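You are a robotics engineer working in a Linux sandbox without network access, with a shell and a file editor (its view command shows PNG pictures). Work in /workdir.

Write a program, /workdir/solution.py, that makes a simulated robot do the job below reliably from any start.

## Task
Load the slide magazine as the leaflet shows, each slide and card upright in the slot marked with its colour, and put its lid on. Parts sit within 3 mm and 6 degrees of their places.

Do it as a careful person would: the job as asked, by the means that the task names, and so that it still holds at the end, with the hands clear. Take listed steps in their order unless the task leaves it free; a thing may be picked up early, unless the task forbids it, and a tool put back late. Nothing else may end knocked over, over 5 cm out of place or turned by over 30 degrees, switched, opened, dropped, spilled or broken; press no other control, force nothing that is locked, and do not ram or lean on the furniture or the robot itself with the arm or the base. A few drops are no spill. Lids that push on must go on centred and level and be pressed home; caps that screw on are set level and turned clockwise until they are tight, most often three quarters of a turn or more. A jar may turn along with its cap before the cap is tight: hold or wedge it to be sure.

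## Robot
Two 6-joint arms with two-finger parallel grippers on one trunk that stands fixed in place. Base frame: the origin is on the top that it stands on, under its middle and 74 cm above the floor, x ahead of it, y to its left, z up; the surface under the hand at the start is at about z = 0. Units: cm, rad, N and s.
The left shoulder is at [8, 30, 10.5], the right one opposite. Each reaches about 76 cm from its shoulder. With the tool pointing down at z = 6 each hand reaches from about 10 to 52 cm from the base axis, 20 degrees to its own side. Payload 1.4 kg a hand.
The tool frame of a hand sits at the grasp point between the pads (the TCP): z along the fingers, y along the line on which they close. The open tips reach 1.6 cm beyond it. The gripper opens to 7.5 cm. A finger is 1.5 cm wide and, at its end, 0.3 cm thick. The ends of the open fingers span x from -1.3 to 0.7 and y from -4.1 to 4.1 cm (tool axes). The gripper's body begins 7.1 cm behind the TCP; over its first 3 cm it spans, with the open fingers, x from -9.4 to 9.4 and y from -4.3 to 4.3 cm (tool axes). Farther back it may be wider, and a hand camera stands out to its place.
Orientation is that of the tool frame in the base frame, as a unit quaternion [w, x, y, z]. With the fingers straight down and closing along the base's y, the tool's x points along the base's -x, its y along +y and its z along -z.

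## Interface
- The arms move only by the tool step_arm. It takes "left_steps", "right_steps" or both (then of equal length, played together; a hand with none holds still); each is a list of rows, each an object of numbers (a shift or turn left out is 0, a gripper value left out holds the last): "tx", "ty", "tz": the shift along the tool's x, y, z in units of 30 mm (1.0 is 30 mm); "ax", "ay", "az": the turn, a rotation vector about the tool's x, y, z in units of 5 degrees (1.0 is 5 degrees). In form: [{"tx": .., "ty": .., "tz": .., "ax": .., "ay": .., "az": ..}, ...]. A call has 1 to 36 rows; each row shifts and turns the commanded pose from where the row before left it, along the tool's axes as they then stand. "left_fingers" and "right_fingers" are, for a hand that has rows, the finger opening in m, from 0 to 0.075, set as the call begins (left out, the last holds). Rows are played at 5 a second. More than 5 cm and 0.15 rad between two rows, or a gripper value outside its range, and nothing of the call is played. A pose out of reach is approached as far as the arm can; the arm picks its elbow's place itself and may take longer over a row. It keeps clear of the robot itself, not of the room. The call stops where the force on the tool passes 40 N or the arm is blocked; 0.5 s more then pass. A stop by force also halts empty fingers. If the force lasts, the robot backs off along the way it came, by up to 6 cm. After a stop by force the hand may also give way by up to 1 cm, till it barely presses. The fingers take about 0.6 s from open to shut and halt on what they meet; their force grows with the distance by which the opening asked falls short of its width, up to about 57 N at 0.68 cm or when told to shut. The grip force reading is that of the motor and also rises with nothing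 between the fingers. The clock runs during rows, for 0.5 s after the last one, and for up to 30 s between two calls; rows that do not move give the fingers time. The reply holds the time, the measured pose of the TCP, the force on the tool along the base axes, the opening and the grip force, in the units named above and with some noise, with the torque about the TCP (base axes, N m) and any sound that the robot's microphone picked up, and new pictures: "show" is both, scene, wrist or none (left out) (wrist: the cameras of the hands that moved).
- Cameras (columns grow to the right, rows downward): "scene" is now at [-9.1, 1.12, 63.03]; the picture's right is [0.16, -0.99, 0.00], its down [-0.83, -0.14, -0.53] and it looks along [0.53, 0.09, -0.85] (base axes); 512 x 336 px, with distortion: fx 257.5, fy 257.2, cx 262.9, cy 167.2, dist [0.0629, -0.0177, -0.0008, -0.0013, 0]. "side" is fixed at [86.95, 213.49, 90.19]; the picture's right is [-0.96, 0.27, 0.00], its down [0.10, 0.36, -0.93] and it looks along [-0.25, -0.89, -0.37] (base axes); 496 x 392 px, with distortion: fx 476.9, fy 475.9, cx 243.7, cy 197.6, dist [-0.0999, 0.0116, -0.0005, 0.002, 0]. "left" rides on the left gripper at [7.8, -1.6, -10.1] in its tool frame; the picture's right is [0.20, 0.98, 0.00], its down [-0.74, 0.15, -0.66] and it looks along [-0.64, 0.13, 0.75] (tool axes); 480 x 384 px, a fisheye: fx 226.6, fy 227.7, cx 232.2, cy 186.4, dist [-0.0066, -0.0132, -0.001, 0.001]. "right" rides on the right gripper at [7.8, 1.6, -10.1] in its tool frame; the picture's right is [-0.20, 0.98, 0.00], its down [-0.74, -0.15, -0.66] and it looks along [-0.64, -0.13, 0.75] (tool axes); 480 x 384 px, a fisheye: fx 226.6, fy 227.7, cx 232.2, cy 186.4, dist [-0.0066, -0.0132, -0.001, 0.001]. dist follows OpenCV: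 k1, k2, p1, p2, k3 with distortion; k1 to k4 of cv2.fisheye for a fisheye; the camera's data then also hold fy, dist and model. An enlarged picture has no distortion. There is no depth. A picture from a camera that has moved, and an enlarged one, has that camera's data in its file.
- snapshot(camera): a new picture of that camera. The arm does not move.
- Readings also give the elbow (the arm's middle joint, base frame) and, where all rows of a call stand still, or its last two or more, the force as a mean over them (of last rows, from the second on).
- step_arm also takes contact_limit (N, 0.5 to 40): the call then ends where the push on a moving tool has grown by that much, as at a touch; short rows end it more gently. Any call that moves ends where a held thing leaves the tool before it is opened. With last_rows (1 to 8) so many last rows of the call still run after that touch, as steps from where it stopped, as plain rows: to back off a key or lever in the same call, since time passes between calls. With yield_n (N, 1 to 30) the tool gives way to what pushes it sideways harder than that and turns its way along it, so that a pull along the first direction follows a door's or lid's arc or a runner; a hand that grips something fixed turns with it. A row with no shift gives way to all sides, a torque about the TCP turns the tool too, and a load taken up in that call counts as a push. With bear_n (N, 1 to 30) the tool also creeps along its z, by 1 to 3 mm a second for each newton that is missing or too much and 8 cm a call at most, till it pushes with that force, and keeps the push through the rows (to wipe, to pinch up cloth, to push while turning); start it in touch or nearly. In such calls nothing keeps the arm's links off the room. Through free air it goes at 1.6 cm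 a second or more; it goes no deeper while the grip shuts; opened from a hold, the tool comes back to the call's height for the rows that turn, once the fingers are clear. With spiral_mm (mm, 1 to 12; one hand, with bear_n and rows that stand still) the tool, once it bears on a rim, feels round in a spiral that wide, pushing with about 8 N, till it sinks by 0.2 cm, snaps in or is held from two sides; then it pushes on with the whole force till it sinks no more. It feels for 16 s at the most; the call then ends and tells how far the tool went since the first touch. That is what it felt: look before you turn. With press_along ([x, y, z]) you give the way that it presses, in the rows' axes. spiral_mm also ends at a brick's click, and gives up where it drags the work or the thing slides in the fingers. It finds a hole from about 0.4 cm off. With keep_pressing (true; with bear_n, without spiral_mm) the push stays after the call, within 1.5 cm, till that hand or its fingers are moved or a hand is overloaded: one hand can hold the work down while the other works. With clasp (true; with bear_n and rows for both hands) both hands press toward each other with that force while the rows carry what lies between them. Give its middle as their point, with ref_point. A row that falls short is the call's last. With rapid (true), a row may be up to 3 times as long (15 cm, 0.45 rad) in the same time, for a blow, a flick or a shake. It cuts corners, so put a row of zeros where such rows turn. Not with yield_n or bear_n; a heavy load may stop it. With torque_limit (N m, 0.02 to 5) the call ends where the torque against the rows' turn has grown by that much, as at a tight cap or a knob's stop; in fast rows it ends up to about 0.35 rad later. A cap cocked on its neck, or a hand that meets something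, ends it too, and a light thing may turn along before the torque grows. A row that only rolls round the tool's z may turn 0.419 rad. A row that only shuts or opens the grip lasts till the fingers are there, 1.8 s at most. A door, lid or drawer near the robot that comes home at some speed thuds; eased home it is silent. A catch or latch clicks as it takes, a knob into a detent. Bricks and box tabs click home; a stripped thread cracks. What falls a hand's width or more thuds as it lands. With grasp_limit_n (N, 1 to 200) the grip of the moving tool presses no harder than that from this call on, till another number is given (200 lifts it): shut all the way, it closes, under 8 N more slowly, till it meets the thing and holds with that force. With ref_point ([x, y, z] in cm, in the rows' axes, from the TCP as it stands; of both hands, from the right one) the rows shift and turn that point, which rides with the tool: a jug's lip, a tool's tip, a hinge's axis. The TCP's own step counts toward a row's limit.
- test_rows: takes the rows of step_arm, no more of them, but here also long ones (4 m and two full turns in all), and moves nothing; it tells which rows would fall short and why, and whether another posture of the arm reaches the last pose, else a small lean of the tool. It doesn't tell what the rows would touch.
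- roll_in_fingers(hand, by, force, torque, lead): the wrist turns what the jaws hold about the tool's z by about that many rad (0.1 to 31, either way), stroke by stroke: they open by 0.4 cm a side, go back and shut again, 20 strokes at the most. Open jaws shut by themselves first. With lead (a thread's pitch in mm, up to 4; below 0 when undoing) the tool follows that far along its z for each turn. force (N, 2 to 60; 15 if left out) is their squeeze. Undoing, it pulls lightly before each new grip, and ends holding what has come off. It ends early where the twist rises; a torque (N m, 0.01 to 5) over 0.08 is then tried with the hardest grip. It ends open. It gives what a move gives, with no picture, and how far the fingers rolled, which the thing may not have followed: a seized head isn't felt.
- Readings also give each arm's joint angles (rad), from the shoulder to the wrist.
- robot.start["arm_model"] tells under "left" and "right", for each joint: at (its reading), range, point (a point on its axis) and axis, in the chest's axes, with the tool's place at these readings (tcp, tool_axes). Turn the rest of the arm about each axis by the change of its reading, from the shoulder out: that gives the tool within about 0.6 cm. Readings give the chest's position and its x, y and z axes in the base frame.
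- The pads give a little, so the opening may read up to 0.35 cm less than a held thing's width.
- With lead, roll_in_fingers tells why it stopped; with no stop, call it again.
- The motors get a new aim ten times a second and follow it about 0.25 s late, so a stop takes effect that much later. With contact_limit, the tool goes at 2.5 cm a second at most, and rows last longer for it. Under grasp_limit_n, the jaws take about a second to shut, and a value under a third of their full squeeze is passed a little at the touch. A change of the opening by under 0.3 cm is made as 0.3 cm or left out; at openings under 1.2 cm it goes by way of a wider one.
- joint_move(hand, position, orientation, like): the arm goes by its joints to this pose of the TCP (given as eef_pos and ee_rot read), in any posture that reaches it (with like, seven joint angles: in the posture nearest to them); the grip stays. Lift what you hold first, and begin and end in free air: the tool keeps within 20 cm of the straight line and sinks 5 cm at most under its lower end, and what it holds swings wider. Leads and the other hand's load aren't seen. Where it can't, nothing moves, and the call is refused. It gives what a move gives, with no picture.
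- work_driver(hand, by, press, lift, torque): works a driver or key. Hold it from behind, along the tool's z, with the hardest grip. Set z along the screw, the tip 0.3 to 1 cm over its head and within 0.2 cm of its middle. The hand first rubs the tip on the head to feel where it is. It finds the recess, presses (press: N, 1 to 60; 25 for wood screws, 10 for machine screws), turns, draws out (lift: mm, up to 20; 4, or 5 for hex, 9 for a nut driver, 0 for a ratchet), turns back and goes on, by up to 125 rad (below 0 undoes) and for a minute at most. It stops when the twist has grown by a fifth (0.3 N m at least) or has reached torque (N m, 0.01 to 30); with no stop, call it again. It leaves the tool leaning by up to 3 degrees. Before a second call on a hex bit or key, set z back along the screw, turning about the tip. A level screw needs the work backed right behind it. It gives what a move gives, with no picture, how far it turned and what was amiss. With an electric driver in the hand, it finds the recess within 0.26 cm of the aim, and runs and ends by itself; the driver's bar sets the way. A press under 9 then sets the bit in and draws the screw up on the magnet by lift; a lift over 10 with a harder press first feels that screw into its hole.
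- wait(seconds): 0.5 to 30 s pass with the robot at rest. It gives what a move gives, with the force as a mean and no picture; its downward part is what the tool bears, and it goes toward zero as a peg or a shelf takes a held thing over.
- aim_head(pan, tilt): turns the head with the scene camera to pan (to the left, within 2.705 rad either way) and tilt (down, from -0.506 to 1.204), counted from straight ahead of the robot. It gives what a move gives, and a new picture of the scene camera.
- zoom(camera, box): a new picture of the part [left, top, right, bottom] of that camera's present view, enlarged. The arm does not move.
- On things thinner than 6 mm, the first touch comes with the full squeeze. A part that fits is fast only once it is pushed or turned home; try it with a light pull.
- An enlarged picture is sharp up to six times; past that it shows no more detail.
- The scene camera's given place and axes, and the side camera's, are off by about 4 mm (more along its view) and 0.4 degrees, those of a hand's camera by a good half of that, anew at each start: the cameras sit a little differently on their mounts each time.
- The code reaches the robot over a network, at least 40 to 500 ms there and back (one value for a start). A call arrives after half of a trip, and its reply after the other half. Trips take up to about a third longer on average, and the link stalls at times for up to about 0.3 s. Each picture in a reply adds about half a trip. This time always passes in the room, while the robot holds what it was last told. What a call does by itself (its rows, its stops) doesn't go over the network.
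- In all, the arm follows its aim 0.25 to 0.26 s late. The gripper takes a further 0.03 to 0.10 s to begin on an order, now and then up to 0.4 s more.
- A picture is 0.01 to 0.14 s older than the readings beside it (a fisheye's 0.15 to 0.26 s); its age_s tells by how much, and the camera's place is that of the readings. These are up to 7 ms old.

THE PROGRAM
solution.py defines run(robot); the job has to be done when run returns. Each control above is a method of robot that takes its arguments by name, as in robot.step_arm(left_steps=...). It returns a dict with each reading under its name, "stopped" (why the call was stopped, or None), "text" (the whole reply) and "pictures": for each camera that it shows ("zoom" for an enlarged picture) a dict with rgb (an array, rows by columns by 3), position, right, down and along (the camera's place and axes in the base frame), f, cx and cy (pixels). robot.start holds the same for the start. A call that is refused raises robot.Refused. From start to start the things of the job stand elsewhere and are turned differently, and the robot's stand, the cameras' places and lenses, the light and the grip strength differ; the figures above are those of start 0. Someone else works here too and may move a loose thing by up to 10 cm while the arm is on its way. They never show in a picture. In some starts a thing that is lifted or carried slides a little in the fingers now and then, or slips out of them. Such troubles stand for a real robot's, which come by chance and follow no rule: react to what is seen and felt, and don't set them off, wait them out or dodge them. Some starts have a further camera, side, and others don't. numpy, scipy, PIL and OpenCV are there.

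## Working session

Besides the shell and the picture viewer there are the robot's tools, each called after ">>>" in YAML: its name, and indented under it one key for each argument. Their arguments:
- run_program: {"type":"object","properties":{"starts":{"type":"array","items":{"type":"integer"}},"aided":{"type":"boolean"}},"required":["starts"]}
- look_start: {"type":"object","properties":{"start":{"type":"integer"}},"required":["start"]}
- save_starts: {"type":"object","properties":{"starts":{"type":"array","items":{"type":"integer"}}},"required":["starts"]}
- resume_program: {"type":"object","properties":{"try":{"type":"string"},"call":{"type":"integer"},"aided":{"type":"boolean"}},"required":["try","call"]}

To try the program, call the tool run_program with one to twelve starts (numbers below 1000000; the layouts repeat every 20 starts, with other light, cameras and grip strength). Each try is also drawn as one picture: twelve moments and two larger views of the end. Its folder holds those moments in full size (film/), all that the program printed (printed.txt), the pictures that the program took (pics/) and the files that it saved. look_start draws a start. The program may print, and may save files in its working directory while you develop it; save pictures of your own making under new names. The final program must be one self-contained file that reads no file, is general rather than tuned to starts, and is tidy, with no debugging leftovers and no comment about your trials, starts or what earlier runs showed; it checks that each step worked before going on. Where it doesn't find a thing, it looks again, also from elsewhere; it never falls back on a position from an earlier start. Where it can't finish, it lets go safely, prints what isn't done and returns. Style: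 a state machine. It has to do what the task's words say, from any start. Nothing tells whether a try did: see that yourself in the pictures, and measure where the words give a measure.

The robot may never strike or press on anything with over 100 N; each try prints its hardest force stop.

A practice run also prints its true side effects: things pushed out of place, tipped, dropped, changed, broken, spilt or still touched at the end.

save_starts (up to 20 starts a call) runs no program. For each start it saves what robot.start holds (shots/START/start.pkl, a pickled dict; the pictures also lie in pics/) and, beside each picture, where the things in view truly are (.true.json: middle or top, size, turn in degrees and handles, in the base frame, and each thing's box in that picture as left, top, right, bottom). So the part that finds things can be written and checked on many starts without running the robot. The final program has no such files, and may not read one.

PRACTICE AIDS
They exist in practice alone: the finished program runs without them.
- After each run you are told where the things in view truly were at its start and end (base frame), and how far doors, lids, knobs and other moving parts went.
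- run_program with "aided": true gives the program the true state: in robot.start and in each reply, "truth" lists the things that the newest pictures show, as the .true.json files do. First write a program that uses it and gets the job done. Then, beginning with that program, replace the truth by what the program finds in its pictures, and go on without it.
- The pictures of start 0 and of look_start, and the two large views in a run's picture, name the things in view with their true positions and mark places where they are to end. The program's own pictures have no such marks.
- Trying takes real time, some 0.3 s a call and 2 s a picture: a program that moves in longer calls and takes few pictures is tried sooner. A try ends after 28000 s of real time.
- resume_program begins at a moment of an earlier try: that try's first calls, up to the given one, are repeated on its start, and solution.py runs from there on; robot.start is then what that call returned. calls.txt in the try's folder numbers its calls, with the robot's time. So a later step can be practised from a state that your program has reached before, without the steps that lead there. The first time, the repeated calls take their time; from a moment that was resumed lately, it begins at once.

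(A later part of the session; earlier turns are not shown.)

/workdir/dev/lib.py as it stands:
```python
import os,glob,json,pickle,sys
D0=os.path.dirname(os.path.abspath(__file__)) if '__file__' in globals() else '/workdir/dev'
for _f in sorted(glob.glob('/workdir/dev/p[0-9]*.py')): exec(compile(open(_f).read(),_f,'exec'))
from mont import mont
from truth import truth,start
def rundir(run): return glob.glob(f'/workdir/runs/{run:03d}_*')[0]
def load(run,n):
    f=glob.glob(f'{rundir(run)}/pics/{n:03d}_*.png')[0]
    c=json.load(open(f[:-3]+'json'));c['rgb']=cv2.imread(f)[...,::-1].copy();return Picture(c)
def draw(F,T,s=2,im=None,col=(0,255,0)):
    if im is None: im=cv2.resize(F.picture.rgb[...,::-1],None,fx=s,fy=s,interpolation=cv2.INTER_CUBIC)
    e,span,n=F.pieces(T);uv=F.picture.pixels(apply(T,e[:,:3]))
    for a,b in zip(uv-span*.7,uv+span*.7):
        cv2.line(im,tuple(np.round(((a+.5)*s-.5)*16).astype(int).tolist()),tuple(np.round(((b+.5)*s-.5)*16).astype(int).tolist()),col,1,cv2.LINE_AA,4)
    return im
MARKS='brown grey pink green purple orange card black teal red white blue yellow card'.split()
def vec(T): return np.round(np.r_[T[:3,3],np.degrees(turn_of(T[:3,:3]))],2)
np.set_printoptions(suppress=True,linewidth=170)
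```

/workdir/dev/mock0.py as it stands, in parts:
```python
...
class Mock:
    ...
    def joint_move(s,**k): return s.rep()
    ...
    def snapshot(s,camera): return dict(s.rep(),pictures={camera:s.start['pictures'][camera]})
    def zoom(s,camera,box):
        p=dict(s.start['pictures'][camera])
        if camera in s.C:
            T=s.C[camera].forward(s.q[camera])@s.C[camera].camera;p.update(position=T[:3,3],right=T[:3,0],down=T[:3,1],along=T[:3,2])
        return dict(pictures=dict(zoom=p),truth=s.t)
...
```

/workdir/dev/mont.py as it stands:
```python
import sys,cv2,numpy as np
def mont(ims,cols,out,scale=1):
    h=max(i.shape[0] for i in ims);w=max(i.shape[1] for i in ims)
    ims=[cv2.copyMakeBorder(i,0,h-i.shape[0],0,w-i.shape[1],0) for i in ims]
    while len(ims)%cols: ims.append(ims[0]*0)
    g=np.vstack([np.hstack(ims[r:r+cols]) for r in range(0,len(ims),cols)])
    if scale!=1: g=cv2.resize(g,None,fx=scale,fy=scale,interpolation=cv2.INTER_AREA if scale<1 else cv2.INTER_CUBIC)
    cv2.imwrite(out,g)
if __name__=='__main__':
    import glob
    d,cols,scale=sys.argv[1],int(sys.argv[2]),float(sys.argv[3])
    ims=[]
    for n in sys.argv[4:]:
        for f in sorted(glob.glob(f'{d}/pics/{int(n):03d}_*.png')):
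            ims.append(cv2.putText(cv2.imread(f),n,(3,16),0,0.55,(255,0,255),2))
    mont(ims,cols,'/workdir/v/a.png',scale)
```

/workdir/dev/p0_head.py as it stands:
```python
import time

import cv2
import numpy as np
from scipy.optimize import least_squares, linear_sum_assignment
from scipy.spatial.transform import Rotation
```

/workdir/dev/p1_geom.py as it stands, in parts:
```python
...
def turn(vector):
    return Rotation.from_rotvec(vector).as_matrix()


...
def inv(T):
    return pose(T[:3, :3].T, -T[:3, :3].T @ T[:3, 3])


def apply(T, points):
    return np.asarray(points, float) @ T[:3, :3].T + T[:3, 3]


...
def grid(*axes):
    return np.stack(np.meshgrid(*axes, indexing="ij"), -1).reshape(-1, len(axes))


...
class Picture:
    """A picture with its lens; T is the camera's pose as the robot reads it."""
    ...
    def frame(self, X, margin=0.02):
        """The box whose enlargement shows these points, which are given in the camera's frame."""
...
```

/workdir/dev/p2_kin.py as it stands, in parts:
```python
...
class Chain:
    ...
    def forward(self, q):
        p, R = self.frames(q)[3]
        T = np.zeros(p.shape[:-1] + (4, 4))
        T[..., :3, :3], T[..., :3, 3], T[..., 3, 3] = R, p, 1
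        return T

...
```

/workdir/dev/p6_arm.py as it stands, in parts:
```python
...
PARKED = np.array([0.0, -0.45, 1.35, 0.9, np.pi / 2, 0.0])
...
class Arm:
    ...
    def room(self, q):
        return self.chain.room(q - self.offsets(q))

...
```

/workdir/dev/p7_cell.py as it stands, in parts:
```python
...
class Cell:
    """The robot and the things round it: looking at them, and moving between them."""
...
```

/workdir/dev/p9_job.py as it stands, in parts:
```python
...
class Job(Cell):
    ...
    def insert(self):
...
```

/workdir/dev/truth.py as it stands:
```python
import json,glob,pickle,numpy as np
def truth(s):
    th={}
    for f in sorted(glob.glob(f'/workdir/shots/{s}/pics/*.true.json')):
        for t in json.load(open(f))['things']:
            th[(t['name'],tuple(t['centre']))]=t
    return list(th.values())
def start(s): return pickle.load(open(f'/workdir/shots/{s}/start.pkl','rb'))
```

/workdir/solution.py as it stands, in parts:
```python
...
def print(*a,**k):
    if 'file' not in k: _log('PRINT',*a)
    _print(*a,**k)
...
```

```bash
cd /workdir; for s in 8 4 13; do cut -c1-230 runs/018_start$s/log.txt | grep -v route | sed -n '/APPROACH/,$p'; done
```

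```text
[20 37s] APPROACH left lid op=4.02 grip=[  0.     0.97   7.54 104.09 104.09 -37.89] cost=0.55 q=[ 0.93  0.59  1.36  0.5   1.44 -0.15]
[22 42s]   #3   lid      s=0.79 c=0.98 n=109 d=[ 0.76 -0.66  0.01 -0.17  0.13  0.13] sd=[1.6  1.29 0.26] x2=1
[22 42s] GRASP left lid op=4.02
[24 45s]   #4   lid      s=0.69 c=0.96 n=102 d=[ 0.04  0.02  0.05 -0.23 -0.05 -0.22] sd=[0.17 0.12 0.09] x2=1
[25 46s]     nudge [-0.2  -0.23  0.3   0.07 -0.23 -0.17] -> [-0.13 -0.17  0.19  0.3  -0.3   0.57] [ 2  1  1 -1 14  9] lag [ -7  20  17 -20 -10  -4] [-5 24  6 -7 14  7] [0.0, 1.6, 1.2]
[26 48s]     nudge [-0.13 -0.17  0.19  0.3  -0.3   0.57] -> [ 0.1  -0.03  0.22  0.68 -0.92  0.88] [ 0  0 -1  1 13 -4] lag [-5 24  6 -7 14  7] [-3  9  6 13 11 -8] [0.4, 0.0, 0.4]
[29 53s]   #5   lid      s=0.58 c=0.95 n=91 d=[ 0.01 -0.01  0.12 -0.06  0.16  0.1 ] sd=[0.06 0.15 0.1 ] x2=2
[29 53s]   #6 W lid      s=0.58 c=0.94 n=91 d=[-0.   -0.01  0.14 -0.08  0.25  0.11] sd=[0.06 1.04 0.41] x2=1
[29 53s] CARRY left lid op=1.13 off=[-25.   -19.4    5.57   0.6   -0.98 -18.07]
[31 58s]   #7   lid      s=0.61 c=0.93 n=91 d=[-0.01  0.01  0.03 -0.07  0.16  0.05] sd=[0.04 0.04 0.04] x2=1
[31 58s]   #8 W lid      s=0.62 c=0.93 n=94 d=[-0.02  0.02  0.04 -0.12  0.17  0.02] sd=[0.04 1.03 0.4 ] x2=0
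[32 58s]   #9   magazine s=0.77 c=0.95 n=49 d=[-0.02  0.02  0.03  0.06  0.05 -0.14] sd=[0.16 0.15 0.1 ] x2=0
[32 58s] ALIGN left lid op=1.13 off=[-0.02  0.29  5.31  0.89  0.37  0.14]
[34 61s]   #10   lid      s=0.62 c=0.90 n=91 d=[-0.    0.    0.01 -0.04  0.1   0.04] sd=[0.03 0.03 0.03] x2=0
[34 61s]   #11 W lid      s=0.65 c=0.90 n=94 d=[-0.02  0.    0.04 -0.35  0.07 -0.2 ] sd=[0.03 1.03 0.4 ] x2=1
[35 61s]   #12   magazine s=0.74 c=0.95 n=32 d=[ 0.19  0.01 -0.02 -0.03 -0.02 -0.24] sd=[0.12 0.12 0.07] x2=3
[35 61s]   #13 W magazine s=0.75 c=0.95 n=32 d=[ 0.19  0.01 -0.02 -0.01 -0.02 -0.27] sd=[1.21 1.21 0.07] x2=0
[36 64s]     nudge [-0.29  0.19 -0.42  0.33  1.05  0.19] -> [ 0.16  0.11  0.17  0.09 -0.32  0.29] [  1 -12  -1 -12   1   1] lag [  2 -24  12 -29 -10   9] [  2 -20   7 -26 -16   4] [3.6, -0.2, -0.1]
[37 66s]     nudge [ 0.16  0.11  0.17  0.09 -0.32  0.29] -> [-0.08  0.03 -0.38 -0.12  1.08  1.17] [ 1 15 -1  2  2 20] lag [  2 -20   7 -26 -16   4] [  1   8   8 -11  -7   7] [-0.5, 0.2, 0.4]
[38 67s]     nudge [-0.08  0.03 -0.38 -0.12  1.08  1.17] -> [ 0.01  0.07 -0.24  0.1   0.51  0.5 ] [  0  -4   0   0  -2 -14] lag [  1   8   8 -11  -7   7] [  1 -21   6  -9 -13  -7] [2.7, -0.5, -0.2]
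[39 68s]     nudge [ 0.01  0.07 -0.24  0.1   0.51  0.5 ] -> [-0.05 -0.   -0.19 -0.13  0.67  0.82] [ 0 -2  0  0  0  8] lag [  1 -21   6  -9 -13  -7] [  0 -26   6  -9  -5   8] [2.6, 0.3, -0.1]
[39 68s] INSERT left lid op=1.13 off=[ 0.02 -0.06  1.63 -0.5  -0.    0.82]
[40 70s]     dip 0.85 [ 0.02 -0.06  1.63 -0.5  -0.    0.82] -> [0.11 0.02 0.91 0.39 0.41 0.93] [-2 21 -1 -3  2 -1] lag [  0 -26   6  -9  -5   8] [ 2 20  7 -6 -7  5] [-16  19] [0.2, 0.4, 1.4]
[41 72s]     dip 0.41 [0.11 0.02 0.91 0.39 0.41 0.93] -> [0.1  0.04 0.29 1.11 0.77 0.94] [ 1 17  0 -4  2  0] lag [ 2 20  7 -6 -7  5] [ 1 14  6 -3 -7  4] [-16  19] [0.8, 1.2, 0.4]
[42 72s]   #14   lid      s=0.61 c=0.87 n=91 d=[ 0.    0.01  0.02 -0.05  0.05  0.1 ] sd=[0.03 0.03 0.03] x2=1
[42 72s]   #15 W lid      s=0.68 c=0.88 n=94 d=[-0.02  0.04  0.05 -0.42  0.17 -0.16] sd=[0.03 1.03 0.4 ] x2=1
[43 72s]   #16   magazine s=0.75 c=0.96 n=35 d=[-0.05 -0.07 -0.05 -0.04  0.   -0.  ] sd=[0.11 0.11 0.06] x2=1
[43 72s]   #17 W magazine s=0.75 c=0.96 n=35 d=[-0.05 -0.07 -0.05 -0.04 -0.    0.01] sd=[1.21 1.2  0.06] x2=1
[43 72s] PRESS left lid op=1.13 off=[0.05 0.02 0.26 1.07 0.85 0.81]
[44 75s] PRESS 4 True moved [ 0  2  3 -3  6  1] lag [ 0 25 23 32 21 -3] F [0.3, -0.4, 5.2] tau [ 0.07 -2.11 -2.11 -0.8  -0.27 -0.03] off [0.14 0.09 0.1 ] op 1.13
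[45 76s] PRESS 8 True moved [-1  3  8 -4  9  1] lag [ 1 47 41 51 43 -4] F [-0.9, 0.0, 10.9] tau [ 0.11 -3.96 -3.52 -0.86 -0.29 -0.08] off [ 0.16  0.3  -0.14] op 1.13
[46 76s]   #18   lid      s=0.50 c=0.89 n=91 d=[ 0.03  0.01 -0.01 -0.03  0.08 -0.23] sd=[0.03 0.03 0.03] x2=3
[46 76s]   #19 W lid      s=0.67 c=0.89 n=91 d=[ 0.04 -0.06  0.09 -1.56  0.06 -0.25] sd=[0.03 1.03 0.4 ] x2=3
[47 76s]   #20   magazine s=0.47 c=0.98 n=36 d=[-0.16 -0.29 -0.    0.07 -0.09  0.09] sd=[0.09 0.09 0.04] x2=14
[47 76s]   #21 W magazine s=0.54 c=0.97 n=34 d=[-0.28 -0.29 -0.01 -0.02 -0.01  0.26] sd=[1.2  1.2  0.04] x2=0
[47 76s]    seen [ 0.02  0.02 -0.15  0.15  0.79  0.97]
[48 80s] PRESS 13 True moved [ 0  5 11 -5 12 -1] lag [-2 71 67 74 62 -6] F [-4.5, 0.4, 16.9] tau [ 0.48 -5.98 -4.48 -0.52 -0.77  0.07] off [ 0.03  0.05 -0.19] op 1.13
[49 81s] PRESS 19 True moved [ 1 11 20 -9 14 -3] lag [ -1  91  84 106  89  -6] F [-3.1, 0.2, 21.9] tau [ 0.37 -7.74 -6.47 -1.24 -0.99  0.09] off [-0.06  0.26 -0.7 ] op 1.13
[50 81s]   #22   lid      s=0.66 c=0.88 n=91 d=[ 0.04  0.    0.01  0.09  0.1  -0.2 ] sd=[0.03 0.04 0.04] x2=4
[50 81s]   #23 W lid      s=0.66 c=0.88 n=91 d=[ 0.04  0.01  0.02  0.13  0.1  -0.2 ] sd=[0.03 1.03 0.4 ] x2=3
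[51 81s]   #24   magazine s=0.06 c=0.82 n=42 d=[ 0.03 -0.49 -0.03  0.23  0.06 -0.68] sd=[0.09 0.09 0.04] x2=35
[51 81s]   #25 W magazine s=0.44 c=0.75 n=35 d=[-0.23 -0.61 -0.    0.02  0.02  0.51] sd=[1.2  1.2  0.04] x2=0
[51 81s] PRINT Trouble: the magazine isn't where it was
[51 81s] END cpu 23.480266542
[20 41s] APPROACH right lid op=4.01 grip=[  -0.     -0.97    7.54 -104.09  104.09   37.89] cost=0.69 q=[-0.11  0.73  1.14  0.59  1.41 -0.19]
[22 46s]   #4   lid      s=0.81 c=0.98 n=112 d=[-0.24 -0.67 -0.56 -0.23 -0.03  1.31] sd=[1.74 1.31 0.64] x2=1
[22 46s] GRASP right lid op=4.01
[24 49s]   #5   lid      s=0.71 c=0.95 n=101 d=[ 0.15  0.46  0.16 -0.17 -0.54  0.36] sd=[0.13 0.12 0.09] x2=20
[25 51s]     nudge [ 0.12  0.04 -0.23  0.09 -0.88 -0.48] -> [ 0.09  0.04 -0.18 -0.2  -1.04  0.06] [  0  -4   5  -3  -2 -10] lag [ -8   4  17   6 -14  -9] [ -2 -17   2  21  -3  -9] [4.7, -0.2, 1.4]
[28 56s]   #6   lid      s=0.63 c=0.95 n=92 d=[ 0.01  0.07  0.09  0.27 -0.28 -0.18] sd=[0.06 0.15 0.1 ] x2=2
[28 56s]   #7 W lid      s=0.63 c=0.95 n=92 d=[ 0.01  0.08  0.1   0.3  -0.29 -0.17] sd=[0.06 1.04 0.42] x2=1
[28 56s] CARRY right lid op=1.14 off=[ 30.69  12.13   5.86  -0.18  -0.49 -44.97]
[30 61s]   #8   lid      s=0.68 c=0.92 n=92 d=[-0.03 -0.    0.02  0.09  0.02  0.08] sd=[0.04 0.04 0.04] x2=1
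[30 61s]   #9 W lid      s=0.69 c=0.92 n=92 d=[-0.03 -0.03  0.03 -0.23  0.04  0.08] sd=[0.04 1.03 0.4 ] x2=1
[31 61s]   #10   magazine s=0.77 c=0.95 n=49 d=[-0.02 -0.01 -0.01  0.   -0.03  0.12] sd=[0.15 0.13 0.07] x2=0
[31 61s] ALIGN right lid op=1.14 off=[-0.04 -0.16  5.72 -0.69  0.21 -0.29]
[33 65s]   #11   lid      s=0.65 c=0.91 n=92 d=[-0.01 -0.    0.01  0.03 -0.03  0.05] sd=[0.03 0.03 0.03] x2=0
[33 65s]   #12 W lid      s=0.67 c=0.92 n=92 d=[-0.02 -0.03  0.02 -0.25 -0.01  0.02] sd=[0.03 1.03 0.4 ] x2=0
[34 65s]   #13   magazine s=0.71 c=0.98 n=36 d=[-0.09 -0.09 -0.04 -0.03  0.    0.1 ] sd=[0.12 0.11 0.06] x2=1
[34 65s]   #14 W magazine s=0.70 c=0.98 n=36 d=[-0.09 -0.09 -0.03 -0.02 -0.02  0.09] sd=[1.21 1.2  0.06] x2=0
[35 68s]     nudge [-0.1   0.12 -0.    0.23  0.34 -0.06] -> [-0.04 -0.21 -0.09 -0.19 -0.04  0.24] [-11   0   2   2  -1 -21] lag [-11 -14  13 -21 -21 -17] [ -3  -8   5 -10  -5  -7] [2.0, 0.4, 1.3]
[36 69s]     nudge [-0.04 -0.21 -0.09 -0.19 -0.04  0.24] -> [ 0.01 -0.16 -0.08 -0.14 -0.26  0.65] [ 0  1  0  0 -4 -7] lag [ -3  -8   5 -10  -5  -7] [ -2  -8   4  -8 -18  -4] [1.3, 0.3, 0.2]
[37 71s]     nudge [ 0.01 -0.16 -0.08 -0.14 -0.26  0.65] -> [-0.01 -0.05 -0.05  0.12 -0.26  0.73] [ 0  0  0  1 -5  0] lag [ -2  -8   4  -8 -18  -4] [ -2  -7   4  -8 -19  16] [0.7, 0.4, -0.5]
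[37 71s] INSERT right lid op=1.14 off=[ 0.15  0.02  1.57  0.87 -1.24  0.73]
[38 73s]     dip 0.65 [ 0.15  0.02  1.57  0.87 -1.24  0.73] -> [-0.   -0.13  0.78 -0.11  0.48  0.61] [-2 35  1 -2  1  0] lag [ -2  -7   4  -8 -19  16] [ 0  7  3 -6 -7  6] [-16  12] [-0.5, 0.7, 0.3]
[39 75s]     nudge [-0.08 -0.1   0.28  0.2   0.45  0.61] -> [-0.08  0.01 -0.06  0.44  1.26  0.55] [ 6 17  1 -7 -1  6] lag [ 0  7  3 -6 -7  6] [  6   8   3 -15  -5   0] [-0.5, -0.8, -0.2]
[40 75s]   #15   lid      s=0.67 c=0.91 n=92 d=[-0.01 -0.02  0.01 -0.21  0.03 -0.15] sd=[0.03 0.03 0.03] x2=2
[40 75s]   #16 W lid      s=0.68 c=0.91 n=92 d=[-0.01 -0.03  0.02 -0.28  0.   -0.13] sd=[0.03 1.03 0.4 ] x2=1
[41 75s]   #17   magazine s=0.73 c=0.97 n=34 d=[-0.08 -0.02 -0.03 -0.01 -0.01  0.05] sd=[0.11 0.1  0.05] x2=1
[41 75s]   #18 W magazine s=0.73 c=0.97 n=34 d=[-0.08 -0.02 -0.02  0.   -0.02  0.06] sd=[1.21 1.2  0.05] x2=0
[41 75s] PRESS right lid op=1.14 off=[ 0.01  0.04  0.52 -0.35  1.3   0.43]
[42 78s] PRESS 4 True moved [-2  4  8 -3  6 -2] lag [ 2 13 16 24 33  3] F [1.6, 0.8, 0.7] tau [ 0.09 -0.25 -0.68 -0.47 -0.25 -0.01] off [-0.07 -0.19  0.16] op 1.14
[43 80s] PRESS 8 True moved [-4  3 16 -6  8 -2] lag [ 2 34 37 42 62  2] F [-1.8, -0.8, 8.5] tau [-0.18 -2.25 -2.63 -0.54 -0.65 -0.06] off [-0.11 -0.35 -0.05] op 1.14
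[44 80s]   #19   lid      s=0.62 c=0.91 n=89 d=[0.02 0.01 0.03 0.07 0.08 0.06] sd=[0.03 0.03 0.03] x2=2
[44 80s]   #20 W lid      s=0.65 c=0.90 n=92 d=[ 0.02  0.04  0.03  0.42 -0.16 -0.1 ] sd=[0.03 1.03 0.4 ] x2=1
[45 80s]   #21   magazine s=0.67 c=0.98 n=31 d=[-0.06 -0.24 -0.05  0.18 -0.01 -0.37] sd=[0.09 0.09 0.04] x2=11
[45 80s]   #22 W magazine s=0.54 c=0.98 n=32 d=[-0.04 -0.28 -0.01 -0.   -0.04 -0.37] sd=[1.2  1.2  0.04] x2=0
[45 80s]    seen [-0.07 -0.07  0.01 -1.06  1.71  0.46]
[46 84s] PRESS 13 True moved [-6  8 18 -5  9 -3] lag [ 4 45 60 55 96  6] F [-1.5, 0.5, 16.2] tau [ 0.12 -3.8  -4.92 -0.91 -0.84 -0.11] off [-0.13 -0.25 -0.21] op 1.14
[47 85s] PRESS 19 True moved [-6 13 28 -4 11 -5] lag [  0  60  77  73 135   5] F [-2.3, 2.4, 20.5] tau [ 0.55 -4.75 -5.98 -0.94 -1.3  -0.06] off [-0.44 -0.49 -0.64] op 1.14
[48 85s]   #23   lid      s=0.53 c=0.92 n=89 d=[ 0.02  0.02 -0.02  0.04  0.06  0.14] sd=[0.03 0.03 0.03] x2=2
[48 85s]   #24 W lid      s=0.64 c=0.90 n=90 d=[ 0.03  0.09  0.05  1.28  0.1  -0.05] sd=[0.03 1.03 0.4 ] x2=2
[49 85s]   #25   magazine s=0.35 c=0.91 n=32 d=[-0.2  -0.51 -0.03  0.22  0.01 -0.23] sd=[0.09 0.09 0.04] x2=40
[49 85s]   #26 W magazine s=0.50 c=0.94 n=32 d=[-0.18 -0.56 -0.    0.03  0.03 -0.75] sd=[1.2  1.2  0.04] x2=0
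[49 85s]    seen [-0.26  0.27 -0.54 -0.53  2.72  1.08]
[50 89s] PRESS 25 True moved [-5 14 31 -2 11 -5] lag [  1  81 105  86 176   6] F [-3.1, 1.2, 28.0] tau [ 0.33 -6.46 -8.21 -1.32 -1.54 -0.17] off [-0.43  0.11 -0.7 ] op 1.16
[51 90s] PRESS 31 True moved [-5 15 33  0 11 -5] lag [ -1  96 131 103 216   2] F [-3.9, 1.6, 35.9] tau [  0.35  -8.19 -10.46  -1.62  -1.95  -0.11] off [-0.56  0.06 -0.78] op 1.16
[52 90s]   #27   lid      s=0.60 c=0.87 n=78 d=[0.03 0.01 0.03 0.08 0.07 0.06] sd=[0.03 0.04 0.04] x2=2
[52 90s]   #28 W lid      s=0.59 c=0.86 n=78 d=[0.03 0.02 0.04 0.23 0.09 0.09] sd=[0.03 1.03 0.4 ] x2=1
[53 90s]   #29   magazine s=0.31 c=0.75 n=32 d=[ 0.   -0.22 -0.01  0.12  0.03 -0.26] sd=[0.09 0.09 0.05] x2=7
[53 90s]   #30 W magazine s=0.44 c=0.84 n=33 d=[-0.21 -0.23 -0.    0.04  0.03 -0.27] sd=[1.2  1.2  0.05] x2=0
[53 90s] PRINT Trouble: the magazine isn't where it was
[53 90s] END cpu 25.591978943999997
[20 38s] APPROACH right lid op=4.0 grip=[  -0.     -0.6     7.61 -113.44  113.44   25.15] cost=0.39 q=[-0.28  0.46  1.47  0.8   1.41 -0.36]
[22 45s]   #5   lid      s=0.62 c=0.98 n=112 d=[ 0.28 -1.81 -0.31 -0.28  0.05 -0.93] sd=[1.52 1.3  0.3 ] x2=3
[22 45s]   #6 W lid      s=0.62 c=0.98 n=112 d=[ 0.29 -1.81 -0.32 -0.27  0.04 -0.92] sd=[1.94 1.77 0.3 ] x2=2
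[22 45s] CHOOSE right lid op=4.0
[22 45s] APPROACH right lid op=4.0 grip=[  -0.     -0.6     7.61 -113.44  113.44   25.15] cost=0.39 q=[-0.3   0.4   1.56  0.77  1.41 -0.36]
[24 47s]   #7   lid      s=0.64 c=0.95 n=111 d=[ 0.05  0.08  0.07  0.08 -0.12  0.23] sd=[0.12 0.11 0.08] x2=2
[24 47s]   #8 W lid      s=0.66 c=0.95 n=111 d=[ 0.05  0.23  0.06  0.04 -0.13  0.37] sd=[1.21 1.21 0.08] x2=1
[24 47s] GRASP right lid op=4.0
[26 50s]   #9   lid      s=0.47 c=0.96 n=104 d=[-0.14 -0.16 -0.14 -0.12 -0.04 -0.14] sd=[0.11 0.12 0.07] x2=6
[26 50s]   #10 W lid      s=0.47 c=0.96 n=104 d=[-0.14 -0.17 -0.14 -0.11 -0.02 -0.14] sd=[1.21 1.21 0.07] x2=3
[27 52s]     nudge [ 0.23 -0.16  0.26 -0.02 -0.43  0.27] -> [ 0.11 -0.08  0.16  0.31 -0.17 -0.48] [ 0  0  3  1  1 14] lag [ -2  16  15 -13 -10  -8] [-2 20  3 19 -7  9] [-0.3, 1.1, 0.7]
[28 53s]     nudge [ 0.11 -0.08  0.16  0.31 -0.17 -0.48] -> [-0.11 -0.01  0.14  0.53  0.27 -0.19] [-1  0 -1 10 -4 -5] lag [-2 20  3 19 -7  9] [ -1   8   4  16 -12 -15] [0.4, 0.2, -0.2]
[31 58s]   #11   lid      s=0.47 c=0.89 n=88 d=[ 0.09 -0.09  0.06  0.09 -0.25 -0.24] sd=[0.06 0.15 0.1 ] x2=4
[31 58s]   #12 W lid      s=0.47 c=0.89 n=88 d=[ 0.08 -0.09  0.07  0.19 -0.2  -0.24] sd=[0.06 1.03 0.41] x2=3
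[31 58s] CARRY right lid op=1.14 off=[ 36.88 -34.24   5.72  -0.09   0.47 -81.39]
[33 65s]   #13   lid      s=0.51 c=0.87 n=89 d=[ 0.02 -0.01  0.02  0.03 -0.02 -0.04] sd=[0.04 0.04 0.04] x2=1
[33 65s]   #14 W lid      s=0.52 c=0.87 n=88 d=[ 0.02 -0.01  0.04  0.23 -0.03 -0.14] sd=[0.04 1.02 0.4 ] x2=0
[34 65s]   #15   magazine s=0.78 c=0.86 n=35 d=[ 0.18  0.04 -0.01 -0.   -0.12 -0.07] sd=[0.14 0.15 0.07] x2=2
[34 65s] ALIGN right lid op=1.14 off=[ 0.15 -0.15  5.43 -0.99  0.26 -0.48]
[36 69s]   #16   lid      s=0.48 c=0.84 n=88 d=[ 0.02  0.   -0.01 -0.01 -0.   -0.09] sd=[0.04 0.03 0.03] x2=0
[36 69s]   #17 W lid      s=0.49 c=0.84 n=89 d=[ 0.02 -0.01 -0.03 -0.18 -0.01 -0.08] sd=[0.04 1.02 0.4 ] x2=0
[37 69s]   #18   magazine s=0.84 c=0.94 n=25 d=[ 0.08  0.11 -0.01 -0.05 -0.06  0.12] sd=[0.11 0.12 0.06] x2=2
[38 71s]     nudge [ 0.07 -0.23 -0.16 -0.78 -0.05 -0.44] -> [ 0.07  0.12  0.16  0.28 -0.48 -0.24] [  7 -11   0  -9   3   2] lag [  4 -18  11 -22  -1   0] [  3 -13   6 -18  -4  -2] [1.2, 0.8, 1.2]
[39 72s]     nudge [ 0.07  0.12  0.16  0.28 -0.48 -0.24] -> [-0.19 -0.04 -0.37 -0.9   0.26 -0.49] [ 2 20  2  0 -3  9] lag [  3 -13   6 -18  -4  -2] [ 0  5  5 -8 -1  4] [-0.5, -1.7, -0.1]
[40 74s]     nudge [-0.19 -0.04 -0.37 -0.9   0.26 -0.49] -> [-0.05  0.03  0.05  0.03 -0.34 -0.3 ] [ -3 -19   0   0   4  -5] lag [ 0  5  5 -8 -1  4] [ -6 -11   4  -8  -5 -14] [-0.1, 2.0, 0.9]
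[40 74s] INSERT right lid op=1.14 off=[-0.01  0.17  1.7   1.25 -0.64 -0.3 ]
[41 76s]     dip 0.79 [-0.01  0.17  1.7   1.25 -0.64 -0.3 ] -> [-0.15 -0.15  0.83 -0.82  0.16 -0.35] [-3 35  2  2 -6  0] lag [ -6 -11   4  -8  -5 -14] [ 1 13  2 -9  1 -5] [-15  14] [-1.0, 0.1, 0.7]
[42 78s]     nudge [-0.15 -0.14  0.33 -0.82  0.19 -0.35] -> [-0.09 -0.15 -0.06 -1.59  0.23  0.22] [ -1  18   0  -4  -1 -11] lag [ 1 13  2 -9  1 -5] [  2   9   3 -19   2 -13] [-0.1, -0.6, 0.5]
[43 78s]   #19   lid      s=0.47 c=0.88 n=91 d=[ 0.01 -0.01 -0.01  0.08 -0.03 -0.05] sd=[0.03 0.03 0.03] x2=0
[43 78s]   #20 W lid      s=0.48 c=0.88 n=93 d=[ 0.01 -0.06 -0.02 -0.21 -0.07 -0.02] sd=[0.03 1.02 0.4 ] x2=0
[44 78s]   #21   magazine s=0.83 c=0.93 n=23 d=[ 0.03  0.08 -0.02 -0.04 -0.03  0.06] sd=[0.11 0.11 0.06] x2=1
[44 78s] PRESS right lid op=1.14 off=[-0.04 -0.03  0.41 -1.62  0.18  0.29]
[45 80s] PRESS 4 True moved [ 2  0  4  0 -2  5] lag [-2 18 21 23  4 -4] F [-0.1, 1.0, 3.4] tau [ 0.03 -0.98 -1.47 -0.61 -0.14  0.1 ] off [-0.2  -0.12  0.28] op 1.14
[46 82s] PRESS 8 True moved [ 4  2  7  1 -3  8] lag [-2 35 42 41  5 -1] F [1.2, -2.2, 10.6] tau [-0.46 -3.05 -3.39 -0.73  0.21 -0.07] off [-0.33 -0.24  0.15] op 1.13
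[47 82s]   #22   lid      s=0.59 c=0.88 n=93 d=[-0.02 -0.01 -0.03  0.13 -0.18 -0.08] sd=[0.03 0.03 0.03] x2=3
[47 82s]   #23 W lid      s=0.62 c=0.88 n=93 d=[-0.02  0.01 -0.07  0.14 -0.2  -0.07] sd=[0.03 1.02 0.4 ] x2=2
[48 82s]   #24   magazine s=0.77 c=0.92 n=23 d=[ 0.31  0.13  0.   -0.09 -0.02 -0.13] sd=[0.09 0.09 0.05] x2=15
[48 82s]    seen [-0.02 -0.11  0.12 -2.17  0.68  0.35]
[49 84s] PRESS 13 True moved [ 4  6 13  5 -3  8] lag [-2 52 57 56  4 -1] F [-0.1, -0.8, 17.0] tau [-0.02 -4.06 -5.13 -0.85  0.01 -0.04] off [-0.13 -0.48 -0.15] op 1.13
[50 86s] PRESS 19 True moved [ 5 14 21  7 -9 10] lag [-1 63 80 77 15  1] F [-1.0, 0.0, 22.7] tau [ 0.26 -5.31 -6.9  -1.19 -0.18 -0.  ] off [-0.38 -0.85 -0.58] op 1.13
[51 86s]   #25   lid      s=0.33 c=0.87 n=91 d=[-0.01  0.01  0.    0.   -0.07  0.12] sd=[0.03 0.03 0.03] x2=1
[51 86s]   #26 W lid      s=0.62 c=0.94 n=92 d=[-0.01  0.36  0.    3.09 -0.16 -0.07] sd=[0.03 1.02 0.4 ] x2=1
[52 86s]   #27   magazine s=0.20 c=-0.21 n=18 d=[ 0.25 -0.    0.01  0.02 -0.02 -0.35] sd=[0.09 0.09 0.05] x2=8
[52 86s]   #28 W magazine s=0.66 c=0.91 n=22 d=[ 0.29  0.58 -0.    0.02  0.01 -0.03] sd=[1.2  1.2  0.05] x2=0
[52 86s]    seen [-0.09  0.13 -0.59 -0.75  1.4   0.32]
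[53 89s] PRESS 25 True moved [  7  15  22  10 -12  12] lag [ -4  90 108  91  19  -1] F [-1.1, -1.8, 30.9] tau [ 0.13 -7.29 -9.01 -1.27 -0.14  0.03] off [-0.3  -0.02 -0.67] op 1.13
[54 90s] PRESS 31 True moved [  9  13  24  13 -15  14] lag [ -2 108 132 110  26   0] F [-1.0, -2.6, 38.6] tau [  0.12  -9.06 -11.18  -1.5   -0.17  -0.03] off [-0.45 -0.12 -0.69] op 1.13
[55 90s]   #29   lid      s=0.61 c=0.94 n=92 d=[-0.01 -0.    0.    0.   -0.16 -0.04] sd=[0.03 0.04 0.04] x2=1
[55 90s]   #30 W lid      s=0.61 c=0.94 n=92 d=[-0.01 -0.    0.   -0.01 -0.16 -0.04] sd=[0.03 1.02 0.4 ] x2=1
[56 90s]   #31   magazine s=0.48 c=0.60 n=21 d=[ 0.32  0.23  0.   -0.11 -0.01 -0.08] sd=[0.09 0.09 0.06] x2=20
[56 90s]   #32 W magazine s=0.62 c=0.76 n=22 d=[ 0.34  0.25 -0.    0.01  0.01  0.11] sd=[1.2  1.2  0.06] x2=0
[56 90s]    seen [-0.11  0.16 -0.72 -1.1   1.98  0.42]
[57 94s] RELEASE right lid op=1.13 off=[ 0.63  0.92 -0.01  0.67  0.31  0.18]
[59 97s] INSPECT right lid op=1.73 off=[0. 0. 0. 0. 0. 0.]
[60 97s]   #33   magazine s=0.00 c=-0.09 n=19 d=[-0. -0.  0. -0.  0. -0.] sd=[0.1  0.11 0.06] x2=0
[60 97s]   #34 W magazine s=0.20 c=0.81 n=13 d=[-0.89 -1.09  0.   -0.01  0.01 -0.14] sd=[1.2  1.21 0.07] x2=1
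[60 97s] PRINT Trouble: the magazine isn't where it was
[60 97s] END cpu 27.675955483
```

```bash
cd /workdir; ls runs/018_start13 runs/018_start13/film; ls runs/018_start13/pics | tail -8; tail -5 runs/018_start13/calls.txt; cat runs/018_start13/printed.txt; grep -h SOUND runs/*/log.txt | head; cat shots/13/pics/000_scene.true.json | head -c 1500
```

```text
runs/018_start13:
calls.txt
cp
film
film.png
fits
log.txt
pics
printed.txt
solution.py

runs/018_start13/film:
00_0s.png
01_13s.png
02_13s.png
03_19s.png
04_27s.png
05_45s.png
06_51s.png
07_65s.png
08_71s.png
09_84s.png
10_90s.png
11_97s.png
063_zoom.json
063_zoom.png
067_zoom.json
067_zoom.png
068_zoom.json
068_zoom.png
073_zoom.json
073_zoom.png
56 91.0 s zoom
57 93.5 s step_arm
58 94.7 s step_arm
59 96.6 s step_arm
60 96.7 s zoom
Trouble: the magazine isn't where it was
{"time_s": 0.0, "things": [{"name": "slide magazine", "centre": [13.7, -5.4, 1.9], "size": [10.8, 16.5, 3.8], "yaw": 178.0, "tilt": 0, "foot_top_z": [0.0, 3.8], "box": [248, 165, 299, 197]}, {"name": "index card", "centre": [25.8, -40.4, 3.8], "size": [5.0, 0.3, 5.9], "yaw": -89.0, "tilt": 0, "foot_top_z": [0.8, 6.7]}, {"name": "yellow slide", "centre": [25.4, -24.4, 3.3], "size": [5.0, 0.3, 5.0], "yaw": -89.0, "tilt": 0, "foot_top_z": [0.8, 5.8], "box": [316, 139, 334, 147]}, {"name": "blue slide", "centre": [25.6, -32.4, 3.3], "size": [5.0, 0.3, 5.0], "yaw": -89.0, "tilt": 0, "foot_top_z": [0.8, 5.8], "box": [339, 137, 358, 146]}, {"name": "white slide", "centre": [32.1, -28.3, 4.5], "size": [5.0, 0.3, 5.0], "yaw": -89.0, "tilt": 0, "foot_top_z": [2.0, 7.0], "box": [324, 121, 342, 130]}, {"name": "red slide", "centre": [37.0, 25.8, 4.5], "size": [5.0, 0.3, 5.0], "yaw": -111.0, "tilt": 0, "foot_top_z": [2.0, 7.0], "box": [172, 115, 190, 126]},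 {"name": "teal slide", "centre": [31.9, -20.3, 4.5], "size": [5.0, 0.3, 5.0], "yaw": -89.0, "tilt": 0, "foot_top_z": [2.0, 7.0], "box": [303, 122, 320, 131]}, {"name": "black slide", "centre": [25.2, -16.4, 3.3], "size": [5.0, 0.3, 5.0], "yaw": -89.0, "tilt": 0, "foot_top_z": [0.8, 5.8], "box": [294, 141, 311, 149]}, {"name": "index card", "centre": [29.4, 24.5, 3.8], "size": [5.0, 0.3, 5.9], "yaw": -111.0, "tilt": 0, "foot_top_z": [0.8, 6.7], "box": [175, 134, 192, 146]}, {"name": "orange slide", "centre": [32.3, 31.9, 3.3], "size": [
```

View /workdir/runs/018_start13/film.png

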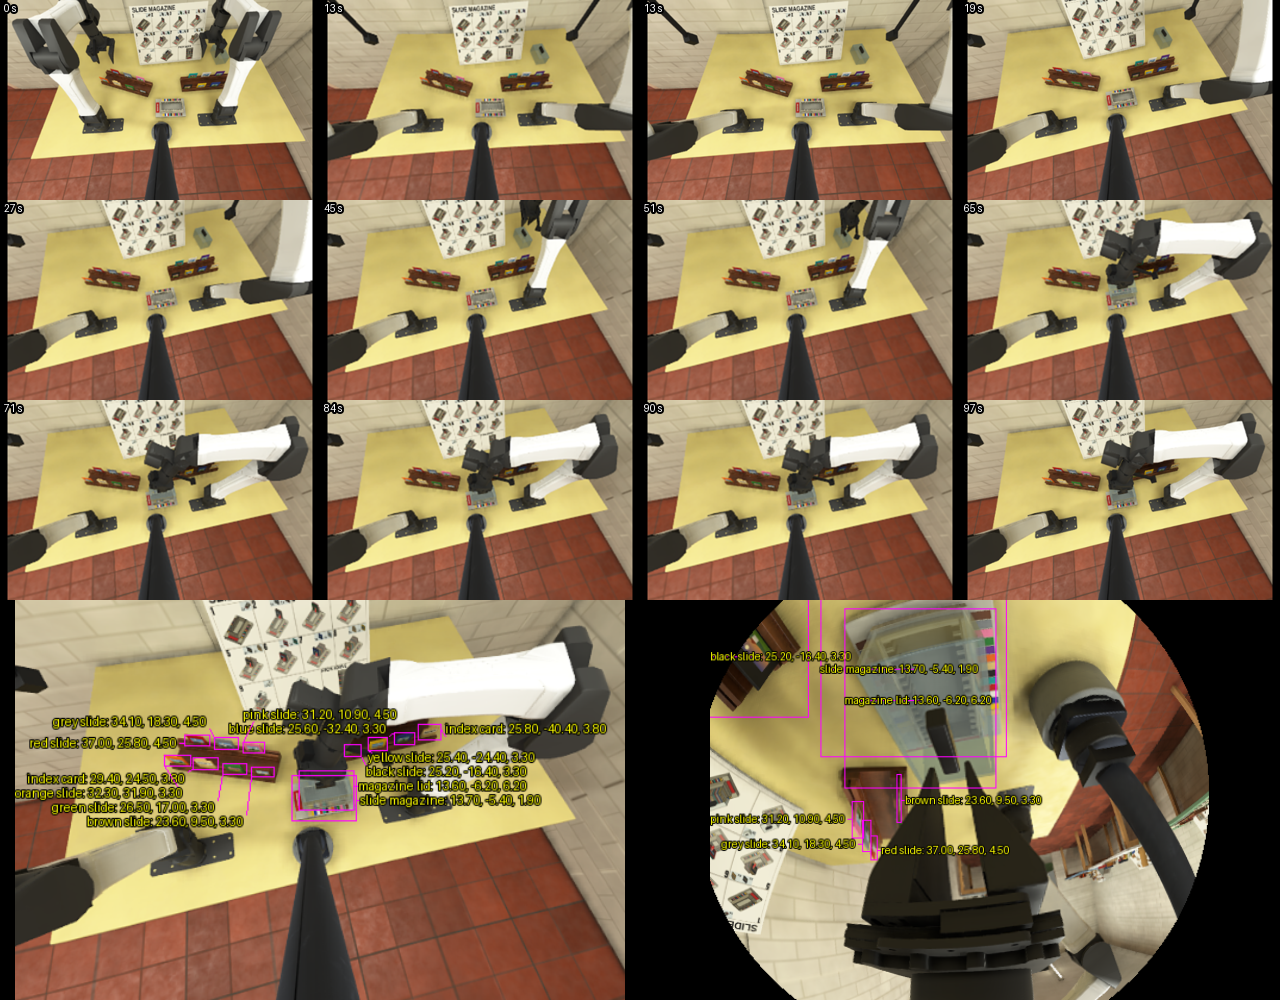

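```bash
cd /workdir/dev; cat > x1.py <<'EOF'
def run(robot):
    r=robot.snapshot(camera='scene');print([t for t in r['truth'] if 'magazine' in t['name']]);print(r['text'][:1500]);print(list(robot.start['pictures']))
    P=Picture(r['pictures']['scene']);pts=np.array([13.7,-5.4,0])+grid([-7,7],[-9,9],[0,10])
    robot.zoom(camera='scene',box=P.frame(apply(inv(P.T),pts)))
    try:
        P=Picture(robot.snapshot(camera='side')['pictures']['side']);robot.zoom(camera='side',box=P.frame(apply(inv(P.T),pts),0.002))
    except Exception as e: print(e)
    R=turn([0,0,np.radians(-80)])@turn([0,np.radians(118),0])@turn([0,0,np.pi])
    q=np.roll(Rotation.from_matrix(R).as_quat(),1)
    for z in (16,9):
        r=robot.joint_move(hand='left',position=[20,6,z+4],orientation=q.tolist())
    P=Picture(robot.snapshot(camera='left')['pictures']['left']);robot.zoom(camera='left',box=P.frame(apply(inv(P.T),pts*[1,1,.6])))
EOF
cat p0_head.py p1_geom.py p4_kit.py x1.py > /tmp/s.py; python3 - <<'EOF'
s=open('/workdir/dev/p0_head.py').read()+open('/workdir/dev/p1_geom.py').read()+open('/workdir/dev/x1.py').read()
s=s[:s.index('    R=turn([0,0,np.radians(-80)])')]
open('/workdir/solution.py','w').write(s)
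EOF
```

```text
(no output)
```

>>> resume_program:
  try: "018_start13"
  call: 60
  aided: true

```text
start 13: the program ran to its end; ended at 97 s after 4 calls; force stops 0; side effects: none; picture: runs/019_start13/film.png
truly, at the start (base frame, cm): slide magazine middle [13.7, -5.4, 1.9], turned 178.0 degrees; index card middle [25.8, -40.4, 3.8], turned -89.0 degrees; yellow slide middle [25.4, -24.4, 3.3], turned -89.0 degrees; blue slide middle [25.6, -32.4, 3.3], turned -89.0 degrees; white slide middle [32.1, -28.3, 4.5], turned -89.0 degrees; red slide middle [37.0, 25.8, 4.5], turned -111.0 degrees; teal slide middle [31.9, -20.3, 4.5], turned -89.0 degrees; black slide middle [25.2, -16.4, 3.3], turned -89.0 degrees; index card middle [29.4, 24.5, 3.8], turned -111.0 degrees; orange slide middle [32.3, 31.9, 3.3], turned -111.0 degrees; purple slide middle [32.3, -36.3, 4.5], turned -89.0 degrees; green slide middle [26.5, 17.0, 3.3], turned -111.0 degrees; pink slide middle [31.2, 10.9, 4.5], turned -111.0 degrees; grey slide middle [34.1, 18.3, 4.5], turned -111.0 degrees; brown slide middle [23.6, 9.5, 3.3], turned -111.0 degrees; magazine lid middle [49.8, -41.4, 3.6], turned -84.0 degrees
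truly, at the end (base frame, cm): slide magazine middle [13.7, -5.4, 1.9], turned 178.0 degrees; index card middle [25.8, -40.4, 3.8], turned -89.0 degrees; yellow slide middle [25.4, -24.4, 3.3], turned -89.0 degrees; blue slide middle [25.6, -32.4, 3.3], turned -89.0 degrees; white slide middle [32.1, -28.3, 4.5], turned -89.0 degrees; red slide middle [37.0, 25.8, 4.5], turned -111.0 degrees; teal slide middle [31.9, -20.3, 4.5], turned -89.0 degrees; black slide middle [25.2, -16.4, 3.3], turned -89.0 degrees; index card middle [29.4, 24.5, 3.8], turned -111.0 degrees; orange slide middle [32.3, 31.9, 3.3], turned -111.0 degrees; purple slide middle [32.3, -36.3, 4.5], turned -89.0 degrees; green slide middle [26.5, 17.0, 3.3], turned -111.0 degrees; pink slide middle [31.2, 10.9, 4.5], turned -111.0 degrees; grey slide middle [34.1, 18.3, 4.5], turned -111.0 degrees; brown slide middle [23.6, 9.5, 3.3], turned -111.0 degrees; magazine lid middle [13.6, -6.2, 6.2], turned -2.0 degrees
[{'name': 'slide magazine', 'centre': [13.7, -5.4, 1.9], 'size': [10.8, 16.5, 3.8], 'yaw': 178.0, 'tilt': 0, 'foot_top_z': [0.0, 3.8]}, {'name': 'magazine lid', 'centre': [13.6, -6.2, 6.2], 'size': [6.6, 12.7, 7.2], 'yaw': -2.0, 'tilt': 0, 'foot_top_z': [2.6, 9.8]}]
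taken
['zoom']
```

```bash
cd /workdir; ls runs/019_start13/pics; python3 - <<'EOF'
import cv2,glob,sys
sys.path.insert(0,'dev');from mont import mont
fs=sorted(glob.glob('runs/019_start13/pics/*zoom.png'))+['runs/018_start13/pics/073_zoom.png','runs/018_start13/pics/068_zoom.png']
print(fs);mont([cv2.resize(cv2.imread(f),None,fx=1.4,fy=1.4,interpolation=cv2.INTER_CUBIC) for f in fs[-4:]],2,'v/a.png')
EOF
```

```text
075_zoom.json
075_zoom.png
076_scene.json
076_scene.png
077_zoom.json
077_zoom.png
078_side.json
078_side.png
079_zoom.json
079_zoom.png
['runs/019_start13/pics/075_zoom.png', 'runs/019_start13/pics/077_zoom.png', 'runs/019_start13/pics/079_zoom.png', 'runs/018_start13/pics/073_zoom.png', 'runs/018_start13/pics/068_zoom.png']
```

View /workdir/v/a.png

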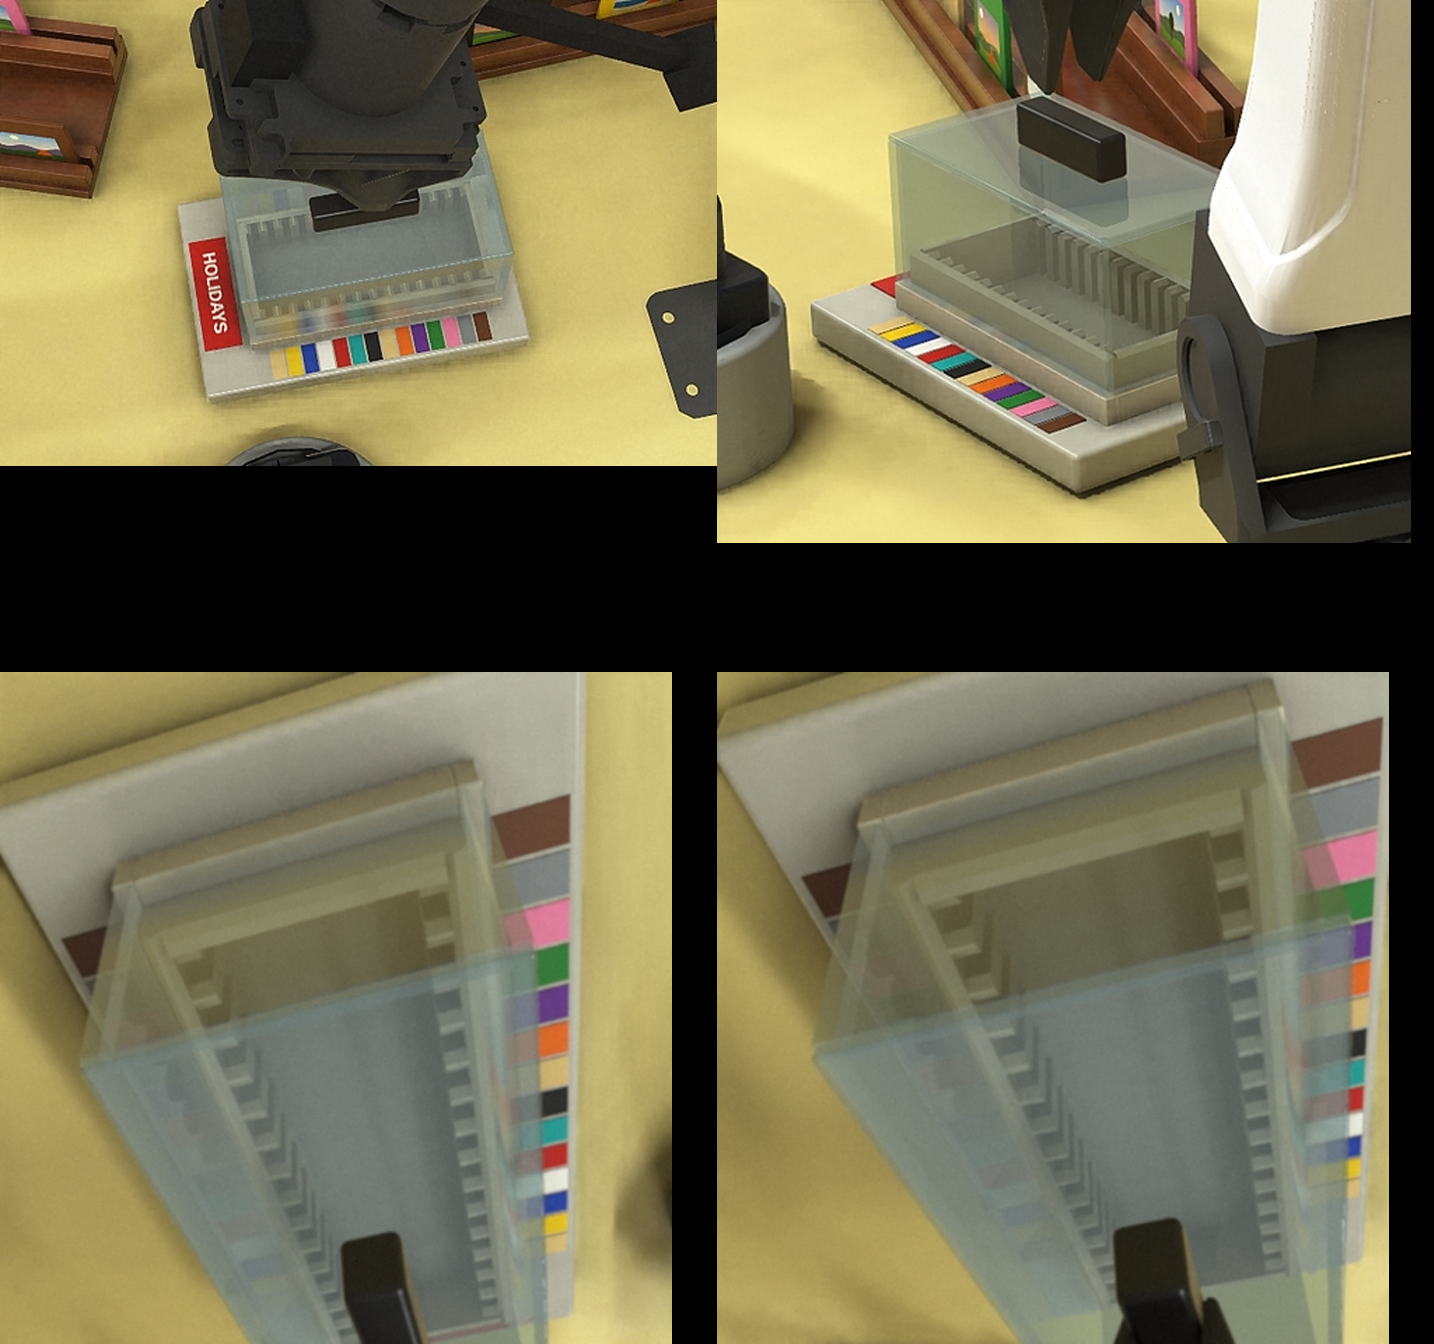

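```bash
cd /workdir/dev; python3 - <<'EOF'
from lib import *
from mock0 import Mock
c=Cell(Mock(0));a=c.arms[0]
for q in (PARKED,[0,-0.2,1.2,1.2,np.pi/2,0],[0,0,1.0,1.1,np.pi/2,0],[0,0.1,0.8,1.3,np.pi/2,0],[0,-0.1,1.0,1.4,np.pi/2,0]):
    T=a.chain.forward(np.array(q));E=T@a.chain.camera
    print(np.round(q,2),T[:3,3].round(),T[:3,2].round(2),E[:3,3].round(),E[:3,2].round(2),a.chain.room(np.array(q)).round(2))
print(a.chain.kink)
EOF
```

```text
[ 0.   -0.45  1.35  0.9   1.57  0.  ] [34. 30. 44.] [ 0.97  0.   -0.23] [23. 28. 39.] [0.88 0.13 0.46] 0.29
[ 0.   -0.2   1.2   1.2   1.57  0.  ] [37. 30. 37.] [ 0.81  0.   -0.59] [24. 28. 37.] [0.99 0.13 0.08] 0.34
[0.   0.   1.   1.1  1.57 0.  ] [44. 30. 39.] [ 0.86  0.   -0.5 ] [31. 28. 38.] [0.98 0.13 0.17] 0.44
[0.   0.1  0.8  1.3  1.57 0.  ] [43. 30. 39.] [ 0.81  0.   -0.59] [30. 28. 39.] [0.99 0.13 0.08] 0.24
[ 0.   -0.1   1.    1.4   1.57  0.  ] [36. 30. 37.] [ 0.75  0.   -0.67] [23. 28. 38.] [ 0.99  0.13 -0.02] 0.14
-0.2399155706502052
```

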